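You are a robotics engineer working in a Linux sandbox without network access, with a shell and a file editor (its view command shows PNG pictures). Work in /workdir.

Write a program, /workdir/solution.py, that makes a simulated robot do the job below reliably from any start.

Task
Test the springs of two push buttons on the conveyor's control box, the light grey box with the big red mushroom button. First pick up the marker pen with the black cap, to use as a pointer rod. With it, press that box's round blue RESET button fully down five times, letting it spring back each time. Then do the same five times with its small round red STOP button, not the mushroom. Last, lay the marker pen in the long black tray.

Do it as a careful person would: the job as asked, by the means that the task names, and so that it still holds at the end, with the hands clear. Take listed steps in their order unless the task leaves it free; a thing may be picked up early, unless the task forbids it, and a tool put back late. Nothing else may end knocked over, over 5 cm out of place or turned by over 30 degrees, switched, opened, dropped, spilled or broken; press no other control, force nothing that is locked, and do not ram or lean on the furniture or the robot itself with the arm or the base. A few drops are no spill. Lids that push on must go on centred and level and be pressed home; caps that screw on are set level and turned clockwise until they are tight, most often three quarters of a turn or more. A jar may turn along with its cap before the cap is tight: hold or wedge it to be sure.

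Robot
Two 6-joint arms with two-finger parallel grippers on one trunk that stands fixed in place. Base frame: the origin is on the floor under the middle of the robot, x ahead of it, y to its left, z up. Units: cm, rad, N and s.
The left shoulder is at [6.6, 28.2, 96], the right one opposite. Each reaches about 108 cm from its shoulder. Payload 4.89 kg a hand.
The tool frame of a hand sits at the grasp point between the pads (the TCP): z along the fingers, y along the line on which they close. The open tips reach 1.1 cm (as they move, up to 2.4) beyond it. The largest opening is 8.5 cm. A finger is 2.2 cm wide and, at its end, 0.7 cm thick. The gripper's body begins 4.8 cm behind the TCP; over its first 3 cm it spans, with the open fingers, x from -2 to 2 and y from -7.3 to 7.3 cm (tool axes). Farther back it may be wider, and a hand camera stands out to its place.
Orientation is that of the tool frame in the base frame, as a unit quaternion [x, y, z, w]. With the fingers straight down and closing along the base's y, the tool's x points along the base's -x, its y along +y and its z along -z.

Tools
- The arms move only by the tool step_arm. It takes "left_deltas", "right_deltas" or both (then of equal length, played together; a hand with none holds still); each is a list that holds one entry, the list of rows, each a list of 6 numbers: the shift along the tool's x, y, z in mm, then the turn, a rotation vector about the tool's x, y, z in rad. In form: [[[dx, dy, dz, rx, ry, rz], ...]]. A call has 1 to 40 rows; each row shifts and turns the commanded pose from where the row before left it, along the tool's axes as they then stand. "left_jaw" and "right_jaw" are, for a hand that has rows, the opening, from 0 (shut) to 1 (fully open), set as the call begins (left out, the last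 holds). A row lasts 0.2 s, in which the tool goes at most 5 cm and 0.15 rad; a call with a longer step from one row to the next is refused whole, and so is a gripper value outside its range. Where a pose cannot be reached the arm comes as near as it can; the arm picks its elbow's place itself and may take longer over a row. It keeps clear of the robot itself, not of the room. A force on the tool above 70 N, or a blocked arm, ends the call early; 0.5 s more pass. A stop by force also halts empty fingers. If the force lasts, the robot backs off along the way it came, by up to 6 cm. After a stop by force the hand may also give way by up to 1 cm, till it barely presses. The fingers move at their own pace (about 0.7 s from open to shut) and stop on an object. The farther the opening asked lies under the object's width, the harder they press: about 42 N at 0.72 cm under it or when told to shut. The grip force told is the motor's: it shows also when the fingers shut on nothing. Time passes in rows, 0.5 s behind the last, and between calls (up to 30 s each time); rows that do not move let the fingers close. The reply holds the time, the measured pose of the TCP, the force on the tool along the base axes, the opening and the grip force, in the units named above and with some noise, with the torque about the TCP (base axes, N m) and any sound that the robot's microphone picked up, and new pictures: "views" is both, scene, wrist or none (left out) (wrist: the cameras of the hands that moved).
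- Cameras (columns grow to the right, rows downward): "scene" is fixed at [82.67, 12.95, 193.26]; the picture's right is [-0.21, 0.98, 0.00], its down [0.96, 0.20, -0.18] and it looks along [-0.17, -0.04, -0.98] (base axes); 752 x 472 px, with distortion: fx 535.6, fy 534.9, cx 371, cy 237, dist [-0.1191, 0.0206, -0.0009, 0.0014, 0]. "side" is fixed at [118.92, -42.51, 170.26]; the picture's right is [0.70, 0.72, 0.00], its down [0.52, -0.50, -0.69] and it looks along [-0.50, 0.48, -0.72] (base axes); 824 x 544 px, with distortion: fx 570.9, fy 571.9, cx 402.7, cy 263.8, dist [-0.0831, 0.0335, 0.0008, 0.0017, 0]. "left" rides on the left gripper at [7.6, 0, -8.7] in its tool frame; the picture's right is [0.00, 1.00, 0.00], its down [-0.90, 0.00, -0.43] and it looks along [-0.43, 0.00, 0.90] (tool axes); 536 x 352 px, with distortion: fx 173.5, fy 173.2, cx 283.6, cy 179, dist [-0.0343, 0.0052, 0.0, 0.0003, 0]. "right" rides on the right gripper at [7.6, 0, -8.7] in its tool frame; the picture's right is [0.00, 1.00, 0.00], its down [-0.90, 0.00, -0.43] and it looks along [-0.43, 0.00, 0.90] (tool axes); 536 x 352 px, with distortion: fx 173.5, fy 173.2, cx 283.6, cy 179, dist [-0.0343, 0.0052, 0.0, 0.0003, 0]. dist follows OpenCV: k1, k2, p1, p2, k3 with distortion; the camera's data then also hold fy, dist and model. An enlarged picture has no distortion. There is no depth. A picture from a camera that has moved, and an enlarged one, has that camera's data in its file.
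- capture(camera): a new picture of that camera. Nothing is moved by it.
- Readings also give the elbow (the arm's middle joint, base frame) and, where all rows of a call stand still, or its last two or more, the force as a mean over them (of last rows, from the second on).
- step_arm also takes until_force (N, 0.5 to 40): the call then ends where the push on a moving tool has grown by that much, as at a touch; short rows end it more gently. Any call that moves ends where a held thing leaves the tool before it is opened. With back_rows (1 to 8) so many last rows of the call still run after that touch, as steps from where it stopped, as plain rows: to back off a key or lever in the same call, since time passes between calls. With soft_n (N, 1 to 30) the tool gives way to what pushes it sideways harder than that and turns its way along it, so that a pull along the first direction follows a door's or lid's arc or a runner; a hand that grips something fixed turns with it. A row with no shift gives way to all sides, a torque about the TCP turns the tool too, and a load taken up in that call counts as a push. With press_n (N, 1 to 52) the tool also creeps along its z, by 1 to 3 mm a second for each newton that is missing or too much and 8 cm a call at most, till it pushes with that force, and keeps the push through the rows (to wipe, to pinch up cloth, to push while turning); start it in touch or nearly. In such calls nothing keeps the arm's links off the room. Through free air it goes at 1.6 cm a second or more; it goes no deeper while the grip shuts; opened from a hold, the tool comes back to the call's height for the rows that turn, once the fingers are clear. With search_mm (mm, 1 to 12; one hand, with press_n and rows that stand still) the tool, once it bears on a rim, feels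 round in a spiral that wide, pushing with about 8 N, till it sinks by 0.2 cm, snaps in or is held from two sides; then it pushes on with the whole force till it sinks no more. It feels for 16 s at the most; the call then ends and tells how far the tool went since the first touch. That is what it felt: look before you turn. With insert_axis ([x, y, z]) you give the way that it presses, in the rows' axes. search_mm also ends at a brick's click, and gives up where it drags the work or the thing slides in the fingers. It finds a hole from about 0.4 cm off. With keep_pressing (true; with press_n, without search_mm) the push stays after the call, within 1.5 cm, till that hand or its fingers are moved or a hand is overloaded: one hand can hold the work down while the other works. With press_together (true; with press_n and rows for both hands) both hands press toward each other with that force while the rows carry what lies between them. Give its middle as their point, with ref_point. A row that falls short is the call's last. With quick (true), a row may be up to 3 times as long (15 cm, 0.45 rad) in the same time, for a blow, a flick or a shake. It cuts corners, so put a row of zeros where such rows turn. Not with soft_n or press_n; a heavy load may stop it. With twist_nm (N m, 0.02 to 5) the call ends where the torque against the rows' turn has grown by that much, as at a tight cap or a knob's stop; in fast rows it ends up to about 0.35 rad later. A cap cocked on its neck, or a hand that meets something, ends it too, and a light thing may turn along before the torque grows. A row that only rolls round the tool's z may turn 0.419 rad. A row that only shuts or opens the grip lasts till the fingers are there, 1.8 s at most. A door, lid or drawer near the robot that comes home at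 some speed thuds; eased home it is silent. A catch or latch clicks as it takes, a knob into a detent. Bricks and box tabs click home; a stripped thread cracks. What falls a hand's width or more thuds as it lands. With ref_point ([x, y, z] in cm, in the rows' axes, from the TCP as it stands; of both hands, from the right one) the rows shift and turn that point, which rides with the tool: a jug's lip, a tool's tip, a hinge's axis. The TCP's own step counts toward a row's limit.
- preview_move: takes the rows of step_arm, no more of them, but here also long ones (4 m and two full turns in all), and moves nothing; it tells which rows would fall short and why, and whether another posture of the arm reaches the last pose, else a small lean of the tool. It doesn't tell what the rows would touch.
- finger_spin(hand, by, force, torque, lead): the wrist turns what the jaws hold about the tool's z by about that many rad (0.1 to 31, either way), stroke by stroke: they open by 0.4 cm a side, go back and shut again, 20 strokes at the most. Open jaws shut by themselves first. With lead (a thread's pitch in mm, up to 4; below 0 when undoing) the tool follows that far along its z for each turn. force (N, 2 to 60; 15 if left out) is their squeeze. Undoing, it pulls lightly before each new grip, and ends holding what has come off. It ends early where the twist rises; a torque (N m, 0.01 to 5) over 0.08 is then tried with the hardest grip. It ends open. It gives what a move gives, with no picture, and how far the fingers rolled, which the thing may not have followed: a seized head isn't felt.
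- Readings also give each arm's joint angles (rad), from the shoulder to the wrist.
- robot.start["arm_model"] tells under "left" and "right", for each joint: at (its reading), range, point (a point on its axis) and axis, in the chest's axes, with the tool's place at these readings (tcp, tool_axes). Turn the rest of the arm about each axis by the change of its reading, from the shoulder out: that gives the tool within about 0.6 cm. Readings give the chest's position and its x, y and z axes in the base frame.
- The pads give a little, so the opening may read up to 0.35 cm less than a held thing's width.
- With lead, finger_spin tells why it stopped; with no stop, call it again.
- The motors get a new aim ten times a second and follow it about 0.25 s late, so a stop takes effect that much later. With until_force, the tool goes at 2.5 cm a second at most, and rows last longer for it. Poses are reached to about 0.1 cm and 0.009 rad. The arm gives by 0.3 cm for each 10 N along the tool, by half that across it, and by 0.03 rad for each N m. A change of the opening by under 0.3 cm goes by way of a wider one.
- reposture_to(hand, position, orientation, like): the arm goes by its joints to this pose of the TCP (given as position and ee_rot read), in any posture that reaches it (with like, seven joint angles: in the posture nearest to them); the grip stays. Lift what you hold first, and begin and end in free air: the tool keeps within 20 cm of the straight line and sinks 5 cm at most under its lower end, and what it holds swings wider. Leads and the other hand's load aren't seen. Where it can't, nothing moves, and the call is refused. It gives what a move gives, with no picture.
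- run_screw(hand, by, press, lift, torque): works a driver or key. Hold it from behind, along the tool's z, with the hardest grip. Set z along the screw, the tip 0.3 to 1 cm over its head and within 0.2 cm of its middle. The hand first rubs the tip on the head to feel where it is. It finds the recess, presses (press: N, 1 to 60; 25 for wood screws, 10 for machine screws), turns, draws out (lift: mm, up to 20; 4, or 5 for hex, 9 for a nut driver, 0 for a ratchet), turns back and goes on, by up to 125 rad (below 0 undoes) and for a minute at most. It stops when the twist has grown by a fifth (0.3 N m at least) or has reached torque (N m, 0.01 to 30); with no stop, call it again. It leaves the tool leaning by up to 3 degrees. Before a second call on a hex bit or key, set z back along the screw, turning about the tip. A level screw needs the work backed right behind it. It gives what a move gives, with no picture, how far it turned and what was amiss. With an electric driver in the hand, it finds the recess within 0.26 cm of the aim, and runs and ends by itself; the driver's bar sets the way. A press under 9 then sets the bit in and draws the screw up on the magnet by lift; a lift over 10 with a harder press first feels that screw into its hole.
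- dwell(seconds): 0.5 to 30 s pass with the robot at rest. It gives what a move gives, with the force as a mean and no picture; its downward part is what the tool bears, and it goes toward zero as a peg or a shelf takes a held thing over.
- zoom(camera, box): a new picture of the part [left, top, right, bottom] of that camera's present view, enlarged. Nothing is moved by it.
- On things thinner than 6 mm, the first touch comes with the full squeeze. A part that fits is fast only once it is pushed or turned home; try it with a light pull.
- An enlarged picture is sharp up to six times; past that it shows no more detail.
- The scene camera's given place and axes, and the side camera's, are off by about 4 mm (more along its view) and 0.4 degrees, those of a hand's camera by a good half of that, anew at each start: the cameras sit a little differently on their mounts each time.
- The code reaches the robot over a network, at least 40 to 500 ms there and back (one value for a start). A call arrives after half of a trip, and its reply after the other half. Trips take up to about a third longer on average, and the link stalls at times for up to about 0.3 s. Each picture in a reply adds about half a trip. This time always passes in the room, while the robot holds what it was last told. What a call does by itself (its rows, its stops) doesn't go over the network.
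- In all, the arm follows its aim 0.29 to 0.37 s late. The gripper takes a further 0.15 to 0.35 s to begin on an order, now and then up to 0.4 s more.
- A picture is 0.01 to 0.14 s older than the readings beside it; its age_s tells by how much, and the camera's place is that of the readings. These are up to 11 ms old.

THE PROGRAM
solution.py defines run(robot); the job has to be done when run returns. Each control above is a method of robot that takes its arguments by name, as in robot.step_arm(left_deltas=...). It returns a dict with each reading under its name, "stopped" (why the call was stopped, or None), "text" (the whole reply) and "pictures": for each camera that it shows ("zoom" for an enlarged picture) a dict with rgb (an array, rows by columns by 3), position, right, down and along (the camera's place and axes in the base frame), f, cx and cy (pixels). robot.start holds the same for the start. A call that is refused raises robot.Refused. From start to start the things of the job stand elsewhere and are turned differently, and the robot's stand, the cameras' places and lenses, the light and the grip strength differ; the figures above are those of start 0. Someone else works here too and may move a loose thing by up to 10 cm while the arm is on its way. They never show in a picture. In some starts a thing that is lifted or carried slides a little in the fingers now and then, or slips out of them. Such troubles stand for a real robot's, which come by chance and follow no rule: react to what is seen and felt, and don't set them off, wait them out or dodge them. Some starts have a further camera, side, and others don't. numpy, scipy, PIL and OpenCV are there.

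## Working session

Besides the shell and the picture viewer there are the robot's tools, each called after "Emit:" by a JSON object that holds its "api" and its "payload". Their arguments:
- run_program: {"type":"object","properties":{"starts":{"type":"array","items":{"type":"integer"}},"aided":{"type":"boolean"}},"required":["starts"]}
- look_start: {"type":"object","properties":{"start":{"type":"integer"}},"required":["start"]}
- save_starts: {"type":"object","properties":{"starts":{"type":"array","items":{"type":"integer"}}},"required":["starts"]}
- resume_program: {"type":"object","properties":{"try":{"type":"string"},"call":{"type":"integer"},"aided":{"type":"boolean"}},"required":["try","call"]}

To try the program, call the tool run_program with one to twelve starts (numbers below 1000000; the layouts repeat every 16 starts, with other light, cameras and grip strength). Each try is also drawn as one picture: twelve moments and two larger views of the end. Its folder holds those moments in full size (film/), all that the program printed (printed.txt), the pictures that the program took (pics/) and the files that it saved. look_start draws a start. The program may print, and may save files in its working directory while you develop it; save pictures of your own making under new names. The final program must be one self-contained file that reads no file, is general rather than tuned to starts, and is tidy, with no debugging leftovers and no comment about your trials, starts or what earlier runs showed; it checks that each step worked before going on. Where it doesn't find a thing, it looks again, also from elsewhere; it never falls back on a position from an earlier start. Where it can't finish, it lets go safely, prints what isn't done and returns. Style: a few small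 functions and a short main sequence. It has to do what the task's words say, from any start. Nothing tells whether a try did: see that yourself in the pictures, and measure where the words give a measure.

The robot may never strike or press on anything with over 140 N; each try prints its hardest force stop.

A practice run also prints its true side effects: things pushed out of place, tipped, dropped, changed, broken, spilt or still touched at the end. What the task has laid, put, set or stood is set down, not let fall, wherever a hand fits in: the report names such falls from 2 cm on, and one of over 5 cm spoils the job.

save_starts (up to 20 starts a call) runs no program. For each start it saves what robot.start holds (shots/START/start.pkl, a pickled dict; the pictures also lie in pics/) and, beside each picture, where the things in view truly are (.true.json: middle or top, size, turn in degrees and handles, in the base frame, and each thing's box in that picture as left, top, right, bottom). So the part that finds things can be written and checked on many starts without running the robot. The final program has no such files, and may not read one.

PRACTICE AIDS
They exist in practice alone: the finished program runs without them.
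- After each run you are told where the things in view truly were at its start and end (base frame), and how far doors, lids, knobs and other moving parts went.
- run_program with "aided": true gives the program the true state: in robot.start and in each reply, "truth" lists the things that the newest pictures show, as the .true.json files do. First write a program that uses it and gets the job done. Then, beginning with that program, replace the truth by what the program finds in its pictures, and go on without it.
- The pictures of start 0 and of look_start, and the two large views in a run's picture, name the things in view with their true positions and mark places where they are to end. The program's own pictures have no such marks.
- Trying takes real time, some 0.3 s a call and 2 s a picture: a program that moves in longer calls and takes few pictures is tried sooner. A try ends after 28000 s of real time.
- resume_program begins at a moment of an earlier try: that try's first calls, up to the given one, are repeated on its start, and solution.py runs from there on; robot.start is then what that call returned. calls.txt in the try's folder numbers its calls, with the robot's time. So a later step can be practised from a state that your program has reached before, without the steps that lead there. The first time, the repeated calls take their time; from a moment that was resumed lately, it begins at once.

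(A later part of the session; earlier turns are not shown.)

View /workdir/dev/o4.png

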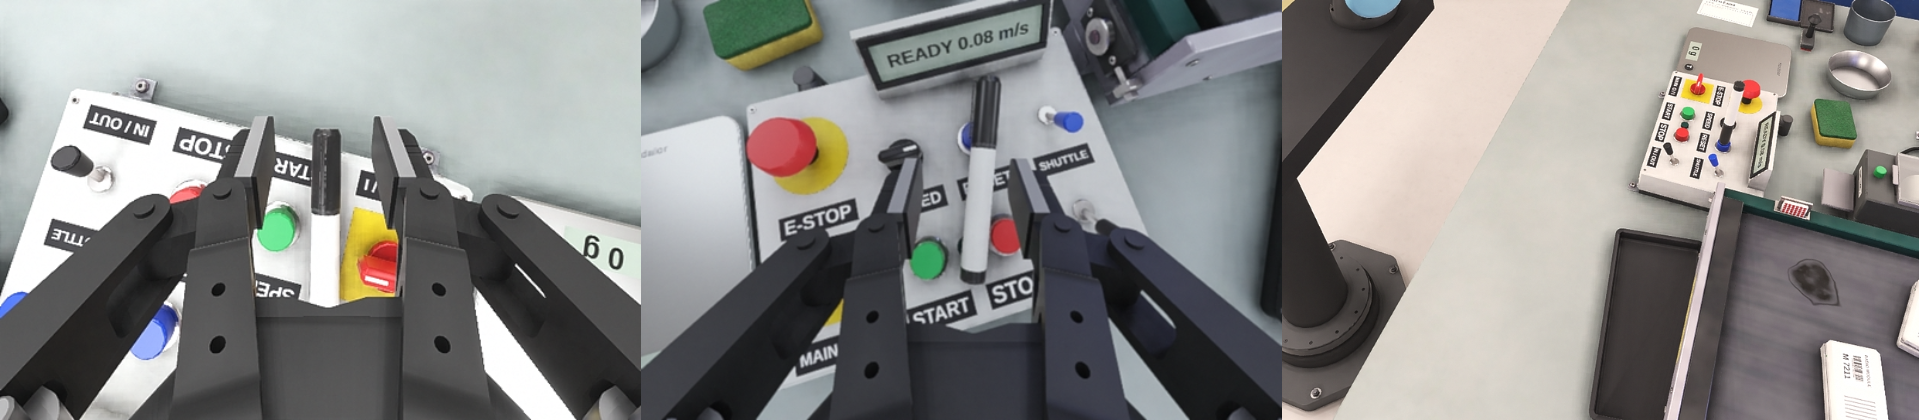

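```bash
cd /workdir; ls dev; cat dev/build.sh; wc -l dev/core.py dev/plan.py dev/vision.py dev/job.py; cat dev/job.py
```

```text
aided.py
base.py
build.sh
core.py
exp2.py
gather.py
grips.pkl
job.py
m1.py
m2.py
mk_trays.py
mont.py
o1.png
o2.png
o3.png
o4.png
offline.py
onbox.pkl
pens.pkl
plan.py
rec.py
replay.py
sumlog.py
t1.py
t10.py
t11.py
t12.py
t13.py
t14.py
t15.py
t16.py
t17.py
t18.py
t19.py
t2.py
t3.py
t4.py
t5.py
t6.py
t7.py
t8.py
t9.py
t_plan.py
t_re.py
t_tray.py
t_vis.py
trays.pkl
vision.py
vision_old.py
cd /workdir/dev; if [ "$1" = final ]; then cat core.py plan.py vision.py job.py > ../solution.py; else cat core.py plan.py vision.py job.py rec.py > ../solution.py; fi
if [ "$1" = inject ]; then sed -i "s/^_INJECT=\[\]/_INJECT='$2'.split(',')/" ../solution.py; fi
python -m py_compile ../solution.py && wc -l ../solution.py
  349 dev/core.py
   95 dev/plan.py
  250 dev/vision.py
  267 dev/job.py
  961 total


# ---- The job

def around(centre, radius):
    return centre + radius * heading(np.linspace(0, 2 * np.pi, 12, endpoint=False))


class Cell:
    """The robot's arms and cameras, and what they have shown of the room."""

    def __init__(self, robot):
        self.robot, self.room, self.missed_pen, self.offsets, self.first_views = robot, None, None, {}, {}
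        self.arms = [Arm(robot, "left"), Arm(robot, "right")]

    def look(self, camera, points=None):
        """An enlarged view of these places, or of all that the camera sees."""
        first = self.robot.start["pictures"][camera]
        size = np.array(first["rgb"].shape[1::-1])
        box = [0, 0, *size]
        if points is not None:
            for arm in self.arms:
                if arm.name == camera:
                    (p, R), (p0, R0) = arm.pose, Arm(self.robot, camera).pose
                    points = p0 + (points - p) @ R @ R0.T
            pixels = View(first).pixels(points)
            box = [*np.clip(pixels.min(0) - 10, 0, size - 60), *np.clip(pixels.max(0) + 10, 60, size)]
        view = View(self.robot.zoom(camera=camera, box=[int(b) for b in box])["pictures"]["zoom"])
        view.position += self.offsets.get(camera, 0)
        return view

    def views(self, points=None):
        """Views from the fixed cameras and then from each hand, with the arms out of the way."""
        for arm in self.arms:
            arm.cruise(self.room)
        for camera in ("scene", "side"):
            if camera in self.robot.start["pictures"]:
                yield camera, self.look(camera, points)
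        for arm, x in itertools.product(self.arms, (58, 72)):
            arm.cruise(self.room, x, 18)
            view = arm.unhidden(self.look(arm.name))
            arm.cruise(self.room)
            yield (arm.name, x), view

    def find(self, name, see, enough):
        """Looks from one place after another until the thing shows clearly."""
        bench = self.room.point([(x, y, 0) for x in (-38, 36) for y in (-60, 32)])
        for place, view in self.views(bench):
            score, thing = see(view.compare(self.first_views.setdefault(place, view)), self.room)
            if score > enough:
                return thing
        raise Failed(f"the {name} was not found")

    def measure_box(self, rough):
        """Two close views of the box, with the hand rolled either way so that its camera's errors cancel."""
        arm, middle, fits = self.arms[0], rough.point([3.5, 2.5, BUTTON_TOP]), []
        for roll in (-np.pi / 2, np.pi / 2):
            R = turn([0, -1, 0], 0.35) @ DOWNWARD @ turn(UP, roll)
            arm.travel(rough, middle - 20 * R[:, 2], R)
            score, room = see_box(self.look(arm.name, around(middle, 12)), near=rough)
            if score > 0.5:
                fits.append([*room.origin, room.yaw])
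        arm.cruise(rough)
        return fits

    def find_box(self):
        """Finds the control box from afar, measures it from close by and trues the far camera on it."""
        for camera, view in self.views():
            score, rough = see_box(view)
            fits = self.measure_box(rough) if score > 0.4 else []
            if fits:
                x = np.mean(fits, axis=0)
                if camera in ("scene", "side"):
                    self.offsets[camera] = (x - refine(partial(box_match, view), x, [0.7, 0.7, 0, 0], 0.35)[1])[:3]
                return Room(x[:3], x[3])
        raise Failed("the control box was not found")

    def feel_grip(self, arm):
        """Measures how the pen sits in the fingers; says whether it shows there."""
        p, R = arm.pose
        ends = arm.grip.centre + np.outer([-1, 10], arm.grip.axis)
        view = self.look(arm.name, p + np.vstack([ends + (0, y, 0) for y in (-3, 3)]) @ R.T)
        score, grip = see_grip(view, arm.pose, arm.planned_grip)
        black_on_black = 0.12 * (self.room.tray.beyond(arm.tip) < 0)
        if score + black_on_black < 0.12:
            return False
        if norm(grip.tip - arm.grip.tip) < 1:  # a small change is mostly noise
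            grip = Grip((grip.centre + arm.grip.centre) / 2, unit(grip.axis + arm.grip.axis), grip.end)
        arm.grip = grip
        return True


def lies_in(pen, tray):
    ends = pen.centre + np.outer([-PEN_HALF, PEN_HALF], pen.axis)
    return np.all(np.abs(tray.local(ends)) < TRAY_INNER) and abs(pen.centre[2] - tray.centre[2]) < 4


def approach_pen(cell, pen, buttons):
    """Brings an open hand above the pen, following it if it is moved; returns the arm, its grip and the pen."""
    for _ in range(4):
        arm, grip = plan_pick(cell.arms, cell.room, pen, buttons)
        for other in cell.arms:
            if other is not arm:
                other.cruise(cell.room)
        pick = pick_choice(arm, grip, cell.room, pen)
        arm.travel(cell.room, pick.p + 7 * UP, pick.R, jaw=WIDE_JAW)
        score, seen = see_pen(cell.look(arm.name, around(pen.centre, 14)), cell.room, near=pen)
        if score < 0.43:
            break
        if norm(seen.centre - pen.centre) < 1.5 and seen.axis @ pen.axis > 0.98:
            return arm, grip, seen
        pen = seen
    raise Failed("the pen was not where it had been seen")


def rake_pen(cell, pen):
    """Draws the pen away from what it lies against; says whether there was a way to."""
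    options = itertools.product(cell.arms, (0, 0.35, 0.7), (1, -1))
    choice, arm = max(((rake_choice(arm, Grip.leaning(lean, end), cell.room, pen), arm) for arm, lean, end in options),
                      key=lambda option: option[0].score)
    if choice.score <= 0:
        return False
    arm.travel(cell.room, choice.p + 7 * UP, choice.R, jaw=0.0)
    arm.lower(8.5, force=4)
    away = unit(choice.R[:, 1] * choice.R[2, 1] * [-1, -1, 0])
    arm.shift(RAKE_STROKE * away, step=0.5, until_force=5)
    arm.shift(6 * UP)
    return True


def straddle_pen(arm, room, pen, pick):
    """Lowers the open fingers on both sides of the pen; among the controls too lightly to work any of them."""
    arm.settle(pick.p + 3 * UP, pick.R)
    if pad_gap(room, pen, pick.p, pick.R) < 2:
        arm.shift(0 * UP, rest=2, jaw=NARROW_JAW)
        touched = arm.lower(4.5, force=0.7, step=0.06)
    else:
        touched = arm.lower(5.0, force=4)
    if touched:
        arm.shift(0.18 * UP)
    else:
        arm.settle(pick.p, pick.R)
    if arm.pose[0][2] > pick.p[2] + 1.2:
        raise Failed("the fingers met something above the pen")


def pick_pen(cell, pen, buttons):
    """Takes the pen, by its middle if there is room; returns the arm that holds it."""
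    missed, cell.missed_pen = cell.missed_pen, pen
    if missed and norm(pen.centre - missed.centre) < 1 and rake_pen(cell, pen):
        raise Failed("the pen had to be drawn out into the open first")
    arm, grip, pen = approach_pen(cell, pen, buttons)
    pick = pick_choice(arm, grip, cell.room, pen)
    straddle_pen(arm, cell.room, pen, pick)
    arm.shift(0 * UP, rest=3, jaw=0.0)
    arm.grip = arm.planned_grip = grip._replace(centre=(pen.centre - pick.p) @ pick.R)
    if not 1.2 < arm.read("gripper_width") < 2.4 or arm.grip.central and not cell.feel_grip(arm):
        arm.release()
        raise Failed("the fingers did not close on the pen")
    arm.shift(3 * UP, step=2)
    cell.missed_pen = None
    return arm


def aim(cell, arm, button, hover):
    """Brings the pen upright and its tip this far above the middle of the button."""
    goal = cell.room.point(BUTTONS[button]) + hover * UP
    for tolerance in (0.23, 0.3, 0.4, 0.5):
        target = press_choice(arm, arm.grip, cell.room, button)
        if target.score < 0 or not arm.grip.central:
            raise Failed(f"{button} cannot be pressed with this grip")
        if norm(arm.tip - goal) > 3.5:
            arm.travel(cell.room, target.p + hover * UP, target.R)
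        arm.settle(target.p + hover * UP, target.R)
        if not cell.feel_grip(arm):
            raise Failed("the pen does not sit well in the fingers")
        if arm.grip.central and norm(arm.tip - goal) < tolerance * hover:
            return
    raise Failed(f"the pen could not be aimed at {button}")


def push(arm, bottom):
    """Pushes the pen down until it bears firmly; says whether the button that ends at this height went home."""
    clicked = False
    for _ in range(3):
        arm.shift(0 * UP, rest=6, press_n=9, insert_axis=arm.grip.axis.tolist())
        clicked |= "click" in str(arm.reading.get("heard"))
        if arm.read("force")[2] > 5:
            return clicked or abs(arm.tip[2] - bottom) < 0.35
    return False


def press_buttons(cell, arm, presses):
    """Does the presses in their order, striking each off the list once the button has gone home."""
    while presses:
        button = presses[0]
        aim(cell, arm, button, hover=3.5)
        while presses and presses[0] == button:
            aim(cell, arm, button, hover=1.5)
            R = arm.pose[1]
            bottom = cell.room.point(BUTTONS[button])[2] - BUTTON_TRAVEL
            home = push(arm, bottom)
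            if home:
                presses.pop(0)
                cell.room.correct_height(arm.tip[2] - bottom)  # touch tells it better than sight
            arm.settle(arm.pose[0] + (BUTTON_TRAVEL + 1.5) * UP, R)
            if not home or arm.read("force")[2] > 2.5:
                raise Failed(f"{button} did not go down and come back")
        arm.shift(2 * UP)


def set_down(arm, choice):
    """Lowers the pen from just above this pose until it rests, and lets go."""
    arm.settle(choice.p + 3 * UP, choice.R)
    if not arm.lower(4.5, force=3) or arm.pose[0][2] > choice.p[2] + 1.2:
        raise Failed("the pen did not come to rest where it should")
    arm.release()


def lay_in_tray(cell, arm):
    """Lays the pen in the tray, following the tray if it is moved."""
    room = cell.room
    for _ in range(4):
        choice = tray_choice(arm, arm.grip, room)
        if choice.score < 0:
            raise Failed("the tray cannot be reached with this grip")
        arm.travel(room, choice.p + 5 * UP, choice.R)
        view = arm.unhidden(cell.look(arm.name, around(room.tray.centre, 24)))
        score, tray = see_tray(view, room, near=room.tray)
        if score < 0.25 or norm(tray.centre - room.tray.centre) + 12 * abs(tray.yaw - room.tray.yaw) < 2:
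            return set_down(arm, choice)
        room.tray = tray
    raise Failed("the tray did not stay in its place")


def free_hands(cell):
    """Puts a pen that is still held on the table and takes the hands away."""
    for arm in cell.arms:
        if arm.grip:
            arm.shift(3 * UP)
            choice = table_choice(arm, arm.grip, cell.room)
            arm.travel(cell.room, choice.p + 3 * UP, choice.R)
            arm.lower(5.0, force=3)
            arm.release()
        arm.cruise(cell.room)


def run(robot):
    cell, presses, laid = Cell(robot), ["RESET"] * 5 + ["STOP"] * 5, False
    for _ in range(15):
        try:
            free_hands(cell)
            cell.room = cell.room or cell.find_box()
            cell.room.tray = cell.find("tray", see_tray, 0.35)
            pen = cell.find("pen", see_pen, 0.45)
            if laid and lies_in(pen, cell.room.tray):
                return print("Done.")
            laid = False
            arm = pick_pen(cell, pen, set(presses))
            press_buttons(cell, arm, presses)
            lay_in_tray(cell, arm)
            laid = True
        except (Failed, robot.Refused) as trouble:
            print(f"Trying again: {trouble}")
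    with contextlib.suppress(Failed, robot.Refused):
        free_hands(cell)
    print(f"Not done: presses left {presses}; the pen was not seen to lie in the tray.")
```

```bash
cd /workdir; cat dev/core.py; cat dev/plan.py
```

```text
"""Tests the RESET and STOP buttons of the conveyor's control box with the marker pen, then lays the pen in the tray.

The box, the tray and the pen are found by fitting their shapes to the pictures. The hand leans as it takes the pen,
so that it can stand the pen upright on a button and lay it down flat again with the same grip.
"""
import contextlib
import copy
import itertools
from collections import namedtuple
from functools import partial

import cv2
import numpy as np
from scipy import ndimage
from scipy.spatial.transform import Rotation

UP = np.array([0.0, 0.0, 1.0])
DOWNWARD = np.diag([-1.0, 1.0, -1.0])
CRUISE_HEIGHT, RAKE_STROKE, WIDE_JAW, NARROW_JAW = 118.0, 5.0, 4.0, 2.8

# Shapes of the things, in cm. Places along the pen count from its middle toward the cap.
PEN_HALF, PEN_RADIUS, BARREL_RADIUS, END_RADIUS, CAP_EDGE, PLUG_EDGE = 6.75, 0.9, 0.85, 0.72, 1.85, -5.95
TRAY_OUTER, TRAY_INNER, TRAY_RIM, TRAY_FLOOR = np.array([14.5, 6.75]), np.array([14.0, 6.25]), 2.2, 0.4
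BUTTON_RADIUS, BUTTON_HEIGHT, BUTTON_TOP, BUTTON_TRAVEL, CONVEYOR_TOP = 1.1, 1.2, 7.4, 0.4, 12.9
# Places at the station count from the table top under the STOP button, in the control box's axes.
BUTTONS = {"STOP": (0.0, 0.0, BUTTON_TOP), "RESET": (7.2, 0.0, BUTTON_TOP), "START": (0.0, 5.5, BUTTON_TOP)}
MUSHROOM = (9.5, 12.5, 9.8)
CONTROLS = {  # x from, x to, y from, y to, height
    "stop": (-1.1, 1.1, -1.1, 1.1, BUTTON_TOP),
    "start": (-1.1, 1.1, 4.4, 6.6, BUTTON_TOP),
    "reset": (6.1, 8.3, -1.1, 1.1, BUTTON_TOP),
    "lamp": (-0.5, 0.5, 2.2, 3.3, 6.5),
    "direction toggle": (-2.6, 0.7, -6.9, -5.1, 10.4),
    "shuttle toggle": (4.9, 8.2, -6.9, -5.1, 10.4),
    "main switch": (-1.0, 2.0, 10.0, 15.0, 9.2),
    "mushroom": (7.4, 11.6, 10.4, 14.6, 10.0),
    "dial": (5.7, 8.7, 4.0, 7.0, 8.8),
    "display foot": (12.3, 15.0, -7.3, 6.7, 9.3),
    "display head": (13.4, 15.0, -7.3, 6.7, 11.8),
    "tare key": (-3.6, -1.6, 22.5, 24.5, 2.1),
}
FIXTURES = CONTROLS | {
    "box": (-5.0, 15.0, -10.0, 17.0, 6.0),
    "conveyor": (7.4, 70.0, -54.5, -12.0, 10.0),
    "end guard": (7.4, 11.5, -54.5, -12.0, CONVEYOR_TOP),
    "near rail": (7.4, 70.0, -15.0, -12.0, CONVEYOR_TOP),
    "far rail": (10.0, 70.0, -55.0, -50.0, 18.0),
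    "scale": (-5.0, 17.0, 19.5, 37.0, 2.0),
    "test rig": (-6.0, 7.0, -77.0, -56.0, 6.0),
}
# The hand as balls in its tool frame: x, y, z, radius.
PAD_BALLS = list(itertools.product((-0.7, 0, 0.7), (-1.8, -1.2, 1.2, 1.8), (1.95, 1.2, 0.4, -0.6), [0.4]))
FINGER_BALLS = [(0, s * y, z, r) for s in (-1, 1) for y, z, r in ((1.7, 1.3, 1.1), (2.0, -0.8, 1.2))]
HAND_BALLS = [(0, s * y, z, r) for s in (-1, 1) for y, z, r in ((2.6, -3.5, 1.8), (4.0, -6.5, 2.1))] + [
    (0, 0, -7, 2.8), (0, 0, -12.5, 4), (0, 0, -18, 4.2), (0, 0, -24, 5), (0, 0, -28, 4.5),
    (-4.0, 0, -10, 2.6), (8, 0, -10, 2.2)]
FINGER_TIP, FINGER_HALF_WIDTH, PINCH = 2.35, 1.1, np.array([-0.4, 0.0, 1.6])


# ---- Geometry

def norm(v):
    return np.linalg.norm(v, axis=-1)


def unit(v):
    return v / norm(v)[..., None]


def dot(a, b):
    return np.sum(a * b, axis=-1)


def heading(yaw):
    return np.stack([np.cos(yaw), np.sin(yaw), np.zeros_like(yaw)], -1)


def turn(axis, angle):
    v = np.asarray(axis) * np.asarray(angle)[..., None]
    return Rotation.from_rotvec(v.reshape(-1, 3)).as_matrix().reshape(*v.shape, 3)


def frame(x, z):
    x, z = np.broadcast_arrays(x, z)
    return np.stack([x, np.cross(z, x), z], -1)


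def grid(*axes):
    return [a.ravel() for a in np.meshgrid(*axes, indexing="ij")]


class Block(namedtuple("Block", "centre yaw half top")):
    """An upright box standing on the floor."""

    def local(self, points):
        return ((points - self.centre) @ turn(UP, self.yaw))[..., :2]

    def beyond(self, points):
        """How far places lie outside its footprint."""
        return (np.abs(self.local(points)) - self.half).max(-1)

    def distance(self, points):
        above = points[..., 2:] - self.centre[2] - self.top
        beyond = np.concatenate([np.abs(self.local(points)) - self.half, above], -1)
        return norm(np.maximum(beyond, 0)) + np.minimum(beyond.max(-1), 0)

    def hit(self, origin, rays):
        """Which rays from origin meet it."""
        R = turn(UP, self.yaw)
        faces = np.array([[*-self.half, 0], [*self.half, self.top]]) - (origin - self.centre) @ R
        crossings = faces / (rays @ R + 1e-9)[..., None, :]
        return np.maximum(crossings.min(-2).max(-1), 0) < crossings.max(-2).min(-1)


class Linkage:
    """Closed-form posture of one arm, elbow up."""

    def __init__(self, model, chest):
        points, across = np.array(model["point"]), np.array(model["axis"][1])
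        flat = points - np.outer(points @ across, across)
        self.base = points[0] + chest
        self.offset = (points[6] - points[0]) @ across
        self.upper, self.fore = (norm(flat[i] - flat[j]) for i, j in ((3, 1), (4, 3)))
        self.hinge = abs((points[6] - points[5]) @ model["axis"][5])
        self.tool = abs((points[5] - model["tcp"]) @ model["axis"][6])
        self.roll_limit = model["range"][6][1]

    def wrist(self, p, z):
        w = p - self.tool * z - self.base
        yaw = np.arctan2(w[..., 1], w[..., 0]) - np.arcsin(np.clip(self.offset / np.hypot(w[..., 0], w[..., 1]), -1, 1))
        across = heading(yaw + np.pi / 2)
        return w, across, unit(np.cross(z, across))

    def roll(self, p, R):
        hinge = self.wrist(p, R[..., 2])[2]
        return np.arctan2(dot(R[..., 1], hinge), -dot(R[..., 0], hinge))

    def rolled(self, p, z, roll):
        hinge = self.wrist(p, z)[2]
        return frame(-np.cos(roll)[..., None] * hinge - np.sin(roll)[..., None] * np.cross(z, hinge), z)

    def posture(self, p, R):
        """Ease of the poses (below 0 out of reach, from 1 on comfortable) and points along the links."""
        w, across, hinge = self.wrist(p, R[..., 2])
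        outer = w - self.hinge * hinge
        inner = outer - self.offset * across
        span, toward = norm(inner), unit(inner)
        lift = np.arccos(np.clip((span**2 + self.upper**2 - self.fore**2) / (2 * span * self.upper), -1, 1))
        elbow = self.upper * (np.cos(lift)[..., None] * toward + np.sin(lift)[..., None] * np.cross(toward, across))
        ease = np.min([(self.upper + self.fore - 0.7 - span) / 4, (span - 22) / 12,
                       (self.roll_limit - 0.05 - np.abs(self.roll(p, R))) / 0.2,
                       (0.92 - np.abs(dot(R[..., 2], across))) / 0.15], axis=0)
        return ease, self.base + np.stack([outer, inner, (2 * inner + elbow) / 3], -2)


class Grip(namedtuple("Grip", "centre axis end")):
    """The pen in the tool frame; axis points to the pressing end, which is the cap (end 1) or the tail (-1)."""

    @classmethod
    def leaning(cls, lean, end=1):
        """The grip that a hand leaning by this angle gets on a lying pen."""
        axis, back = np.array([np.cos(lean), 0, np.sin(lean)]), np.array([np.sin(lean), 0, -np.cos(lean)])
        depth = PEN_RADIUS - 0.15
        along = (min(depth / np.tan(lean + 1e-6), 2 * FINGER_HALF_WIDTH) - depth * np.tan(lean)) / 2
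        return cls(np.array([-FINGER_HALF_WIDTH, 0, FINGER_TIP]) + depth * back + along * axis, axis, end)

    @property
    def tip(self):
        return self.centre + PEN_HALF * self.axis

    @property
    def central(self):
        return abs((self.centre - PINCH) @ self.axis) < 2.7

    def balls(self):
        return [(*(self.centre + s * self.axis), PEN_RADIUS) for s in np.linspace(-6, 6, 9)]

    def pose(self, centre, axis, back):
        """Tool poses that put the pen at centre along axis, with the hand on its `back` side."""
        R = frame(axis, back) @ frame(self.axis, unit(np.cross([0, 1, 0], self.axis))).T
        return centre - R @ self.centre, R


Pen = namedtuple("Pen", "centre axis")  # axis points to the cap


class Room:
    """The table and what stands on it, placed by the control box."""

    def __init__(self, origin, yaw):
        self.origin, self.yaw, self.tray = origin, yaw, None

    @property
    def table(self):
        return self.origin[2]

    def correct_height(self, by):
        self.origin = self.origin + by * UP
        self.tray = self.tray._replace(centre=self.tray.centre + by * UP)

    def point(self, local):
        return self.origin + np.asarray(local) @ turn(UP, self.yaw).T

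    def blocks(self, shapes=FIXTURES):
        return {name: Block(self.point([(x0 + x1) / 2, (y0 + y1) / 2, 0]), self.yaw,
                            np.array([x1 - x0, y1 - y0]) / 2, top)
                for name, (x0, x1, y0, y1, top) in shapes.items()}

    def surface(self, points):
        """The height of what a pen would lie on at these places."""
        floors = [self.blocks()[name] for name in ("box", "conveyor", "end guard", "near rail", "scale")]
        floors.append(self.tray._replace(top=TRAY_FLOOR))
        return np.max([np.where(b.beyond(points) < 0, b.centre[2] + b.top, self.table) for b in floors], axis=0)

    def gap(self, points, radii, loose=False, shapes=FIXTURES):
        """Smallest distance of balls from the fixed things, with `loose` from the tray too."""
        blocks = [*self.blocks(shapes).values()] + ([self.tray] if loose and self.tray else [])
        return np.min([(b.distance(points) - radii).min(-1) for b in blocks], axis=0)

    def spare(self, points):
        """How far low places are from the fixed things and from the tray's rim; from 7 on it's all the same."""
        return np.minimum(self.gap(points[..., None, :], 0), np.abs(self.tray.beyond(points))).clip(max=7)


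def placed(balls, p, R):
    """Centres and radii of balls that ride with the tool at these poses."""
    balls = np.array(balls, float)
    return p[..., None, :] + balls[:, :3] @ np.swapaxes(R, -1, -2), balls[:, 3]


# ---- Moving

class Failed(Exception):
    """A step did not work."""


class Arm:
    """One arm, its last readings and how it holds the pen."""

    def __init__(self, robot, name):
        self.robot, self.name, self.reading = robot, name, robot.start
        self.grip = self.planned_grip = None
        self.side = 1 if name == "left" else -1
        self.linkage = Linkage(robot.start["arm_model"][name], np.array(robot.start["chest position"]))

    def read(self, what):
        return np.array(self.reading[f"{self.name}_{what}"], float)

    @property
    def pose(self):
        return self.read("position"), Rotation.from_quat(self.read("ee_rot")).as_matrix()

    @property
    def tip(self):
        p, R = self.pose
        return p + R @ self.grip.tip

    def balls(self):
        return HAND_BALLS + FINGER_BALLS + (self.grip.balls() if self.grip else [])

    def unhidden(self, view):
        """The part of a view that neither this hand nor its pen covers."""
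        return view.without(placed(self.balls(), *self.pose))

    def rating(self, room, p, R):
        """How well the arm takes these poses: below 0 not at all, from 1 on with room to spare."""
        ease, links = self.linkage.posture(p, R)
        hand, radii = placed(HAND_BALLS, p, R)
        over_table = (links[..., 2] - 7 - room.table).min(-1)
        gap = np.min([room.gap(hand, radii), room.gap(links, 6.0) - 1, over_table], axis=0)
        return np.minimum(ease, (gap - 0.5) / 2)

    def follow(self, ps, Rs, jaw=None, **options):
        """Moves the tool through these poses; returns why it was stopped, if it was."""
        p, R = self.pose
        rows = []
        for q, S in zip(ps, Rs):
            rows.append([*(10 * R.T @ (q - p)), *Rotation.from_matrix(R.T @ S).as_rotvec()])
            p, R = q, S
        if jaw is not None:
            options[f"{self.name}_jaw"] = jaw / 8.5
        for part in np.array_split(np.array(rows), -(-len(rows) // 40)):
            self.reading = self.robot.step_arm(**{f"{self.name}_deltas": [part.tolist()]}, **options)
            if self.grip and self.read("gripper_width") < 1.0:
                self.grip = None
                raise Failed("the pen slipped out of the fingers")
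            if self.reading["stopped"]:
                return self.reading["stopped"]

    def shift(self, by, step=4.0, rest=0, **options):
        """Shifts the tool without turning it, then rests for so many rows."""
        p, R = self.pose
        n = int(norm(by) / step) + 1
        parts = [*np.arange(1, n + 1) / n] + [1.0] * rest
        return self.follow([p + s * np.asarray(by) for s in parts], [R] * len(parts), **options)

    def sweep(self, p0, R0, p, R):
        """Poses, a row apart, from one pose to another; the last joint never passes its stop."""
        s = np.linspace(0, 1, 300)[:, None]
        roll0, roll = self.linkage.roll(p0, R0), self.linkage.roll(p, R)
        ps = p0 + s * (p - p0)
        Rs = self.linkage.rolled(ps, unit(R0[:, 2] + s * (R[:, 2] - R0[:, 2])), roll0 + s[:, 0] * (roll - roll0))
        turns = Rotation.from_matrix(np.swapaxes(Rs[:-1], 1, 2) @ Rs[1:]).magnitude()
        rows = np.cumsum(np.maximum(norm(ps[1] - ps[0]) / 3.0, turns / 0.11) + 1e-9)
        picks = 1 + np.searchsorted(rows, np.linspace(0, rows[-1], int(rows[-1]) + 2)[1:])
        return ps[picks], Rs[picks]

    def crossing(self, room, p, R):
        """The ends of the lowest way across to a pose that keeps well clear and within reach."""
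        (p0, R0), levels, ways = self.pose, room.table + np.arange(6, 38, 3), []
        for heights in itertools.product(*[np.unique(np.maximum(levels, q[2])) for q in (p0, p)]):
            ends = np.column_stack([[p0[:2], p[:2]], heights])
            ps, Rs = self.sweep(ends[0], R0, ends[1], R)
            points, radii = placed(self.balls(), ps, Rs)
            gap = min(room.gap(points, radii, loose=True).min(), (points[..., 2] - radii).min() - room.table - 3)
            ways.append((min(gap - 3, 0) + min(self.rating(room, ps, Rs).min() - 0.3, 0) - 0.001 * sum(heights), ends))
        return max(ways, key=lambda way: way[0])[1]

    def travel(self, room, p, R, **options):
        """Goes up, across and down to a pose; straight, while the room is not known."""
        p0, R0 = self.pose
        up, over = self.crossing(room, p, R) if room else (p0, p)
        legs = [self.sweep(p0, R0, up, R0), self.sweep(up, R0, over, R), self.sweep(over, R, p, R)]
        stopped = self.follow(*map(np.concatenate, zip(*legs)), **options)
        if stopped or norm(self.pose[0] - p) > 2:
            raise Failed(f"the {self.name} arm did not get to {p.round()}: {stopped}")

    def cruise(self, room, x=38, y=58):
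        """Takes the hand high up on its own side; by default out of the cameras' way."""
        goal = np.array([x, y * self.side, CRUISE_HEIGHT])
        if norm(goal - self.pose[0]) > 2:
            self.travel(room, goal, DOWNWARD)

    def lower(self, depth, force, step=0.15):
        """Goes gently down by this much at most; says whether it touched something."""
        return bool(self.shift(-depth * UP, step=step, until_force=force))

    def release(self):
        self.grip = None
        self.shift(0.3 * UP, rest=3, jaw=NARROW_JAW)
        self.shift(6 * UP, step=2)

    def settle(self, p, R):
        """Goes straight to a pose nearby and corrects what is left over."""
        for _ in range(3):
            q, S = self.pose
            if norm(q - p) < 0.15 and Rotation.from_matrix(S.T @ R).magnitude() < 0.02:
                return
            self.follow(*self.sweep(q, S, p, R))


# ---- Choosing poses

Choice = namedtuple("Choice", "score p R")


def best(score, p, R):
    i = np.argmax(score)
    return Choice(score[i], p[i], R[i])


def press_choice(arm, grip, room, button):
    """The best pose with the pen upright on a button."""
    side = np.radians(np.arange(-100, 101, 10.0))
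    p, R = grip.pose(room.point(BUTTONS[button]) + PEN_HALF * UP, -UP, -heading(room.yaw + side))
    return best(np.minimum(arm.rating(room, p - BUTTON_TRAVEL * UP, R), 1) - 0.05 * np.abs(side), p, R)


def lying_poses(grip, centre, axis, bank):
    """Tool poses for a lying pen, the hand banked about the pen's own axis."""
    back = unit(UP - axis[..., 2:] * axis)
    return grip.pose(centre, axis, np.cos(bank)[..., None] * back + np.sin(bank)[..., None] * np.cross(axis, back))


def tray_choice(arm, grip, room):
    """The best pose for laying the pen in the tray."""
    tray = room.tray
    u, v, yaw, bank = grid(np.arange(-9, 9.1, 1.5), np.arange(-4, 4.1, 1.0), np.radians(np.arange(0, 360, 12.0)),
                           np.radians([0, -12, 12, -24, 24]))
    along = np.abs(heading(yaw)[:, :2])
    spare = np.min(TRAY_INNER - np.abs([u, v]).T - PEN_HALF * along - PEN_RADIUS * along[:, ::-1], axis=1)
    u, v, yaw, bank, spare = (a[spare > 0.5] for a in (u, v, yaw, bank, spare))
    centre = tray.centre + np.stack([u, v, np.full_like(u, TRAY_FLOOR + PEN_RADIUS)], -1) @ turn(UP, tray.yaw).T
    p, R = lying_poses(grip, centre, heading(tray.yaw + yaw), bank)
    fingers, radii = placed(FINGER_BALLS[::2], p, R)
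    spare = np.minimum(spare, (TRAY_INNER - np.abs(tray.local(fingers))).min((1, 2)) - radii[0])
    if tray.centre[2] < room.table + CONVEYOR_TOP / 2:
        spare = np.minimum(spare, room.gap(*placed(FINGER_BALLS + grip.balls(), p, R)))
    score = np.minimum(arm.rating(room, p, R), (spare - 0.3) / 1.7)
    return best(np.minimum(score, 1) + 0.02 * np.minimum(spare, 4) - 0.5 * np.abs(bank) - 0.005 * np.abs(u), p, R)


def table_choice(arm, grip, room):
    """The best pose for laying the pen on the free table in front of the box."""
    x, y, yaw = grid(np.arange(-22, -13, 2.0), np.arange(-40, 21, 4.0), np.radians(np.arange(0, 360, 20.0)))
    p, R = lying_poses(grip, room.point(np.stack([x, y, np.full_like(x, PEN_RADIUS)], -1)), heading(yaw), 0 * yaw)
    spare = room.gap(*placed(FINGER_BALLS + grip.balls(), p, R), loose=True)
    return best(np.minimum(np.minimum(arm.rating(room, p, R), spare / 6), 1) - 0.004 * norm(p - arm.pose[0]), p, R)


def pad_gap(room, pen, p, R):
    """How far the pads stay from the controls, even if they go on down to the surface under the pen."""
    sink = np.clip(pen.centre[2] - PEN_RADIUS - room.surface(pen.centre), 0, 1.7) + 0.3
    return room.gap(*placed(PAD_BALLS, p - sink * UP, R), shapes=CONTROLS)


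def pick_choice(arm, grip, room, pen):
    """The best pose for taking the lying pen with this grip, off its middle where the fingers are cramped there."""
    bank, slide = grid(np.radians([0, -8, 8]), np.arange(-6, 6.1, 0.5))
    p, R = lying_poses(grip, pen.centre + np.outer(slide, pen.axis), grip.end * pen.axis, bank)
    hand, radii = placed(HAND_BALLS, p, R)
    over_tray = (room.tray.distance(hand) - radii).min(-1)
    score = np.min([arm.rating(room, p, R), over_tray, pad_gap(room, pen, p, R)], axis=0)
    cramped = np.maximum(0.3 - room.gap(*placed(FINGER_BALLS, p, R)), 0)
    cost = 9 * np.abs(bank) + 0.12 * np.abs(slide) + 2 * (np.abs(slide) > 2) + 0.5 * cramped
    return best(np.minimum(score, 1) / (1 + cost), p, R)


def rake_choice(arm, grip, room, pen):
    """The best pose for the shut fingertips behind a cramped pen, the hand banked toward the open side."""
    side, behind = grid([-1, 1], [1.7, 1.3, 0.9, 0.6])
    away = np.outer(side, unit(np.cross(grip.end * pen.axis, UP)))
    tips = pen.centre - behind[:, None] * away
    p, R = lying_poses(grip, tips, grip.end * pen.axis, 0.44 * side)
    gain = room.spare(pen.centre + RAKE_STROKE * away) - room.spare(pen.centre)
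    score = np.min([arm.rating(room, p + 1.5 * away, R), room.spare(tips) - 1, gain - 1], axis=0)
    return best(np.minimum(score, 0.4) * (1 + 0.2 * behind), p, R)


def plan_pick(arms, room, pen, buttons):
    """Chooses the arm and the grip with which as much as possible of what is left can be done."""
    plans = []
    for arm, lean in itertools.product(arms, np.radians([40, 33, 47, 20, 0])):
        grip = Grip.leaning(lean)
        press = min([press_choice(arm, grip, room, b).score for b in buttons] + [1])
        lay = tray_choice(arm, grip, room).score
        for end in (1, -1):
            pick = pick_choice(arm, grip._replace(end=end), room, pen).score
            score = min(pick, press, lay) + 0.3 * pick + 0.1 * end - 0.4 * abs(lean - np.radians(40))
            plans.append(((pick > 0, press > 0, lay > 0, score), arm, grip._replace(end=end)))
    (possible, *_), arm, grip = max(plans, key=lambda plan: plan[0])
    if not possible:
        raise Failed("the pen lies where no hand can take it")
    return arm, grip
```

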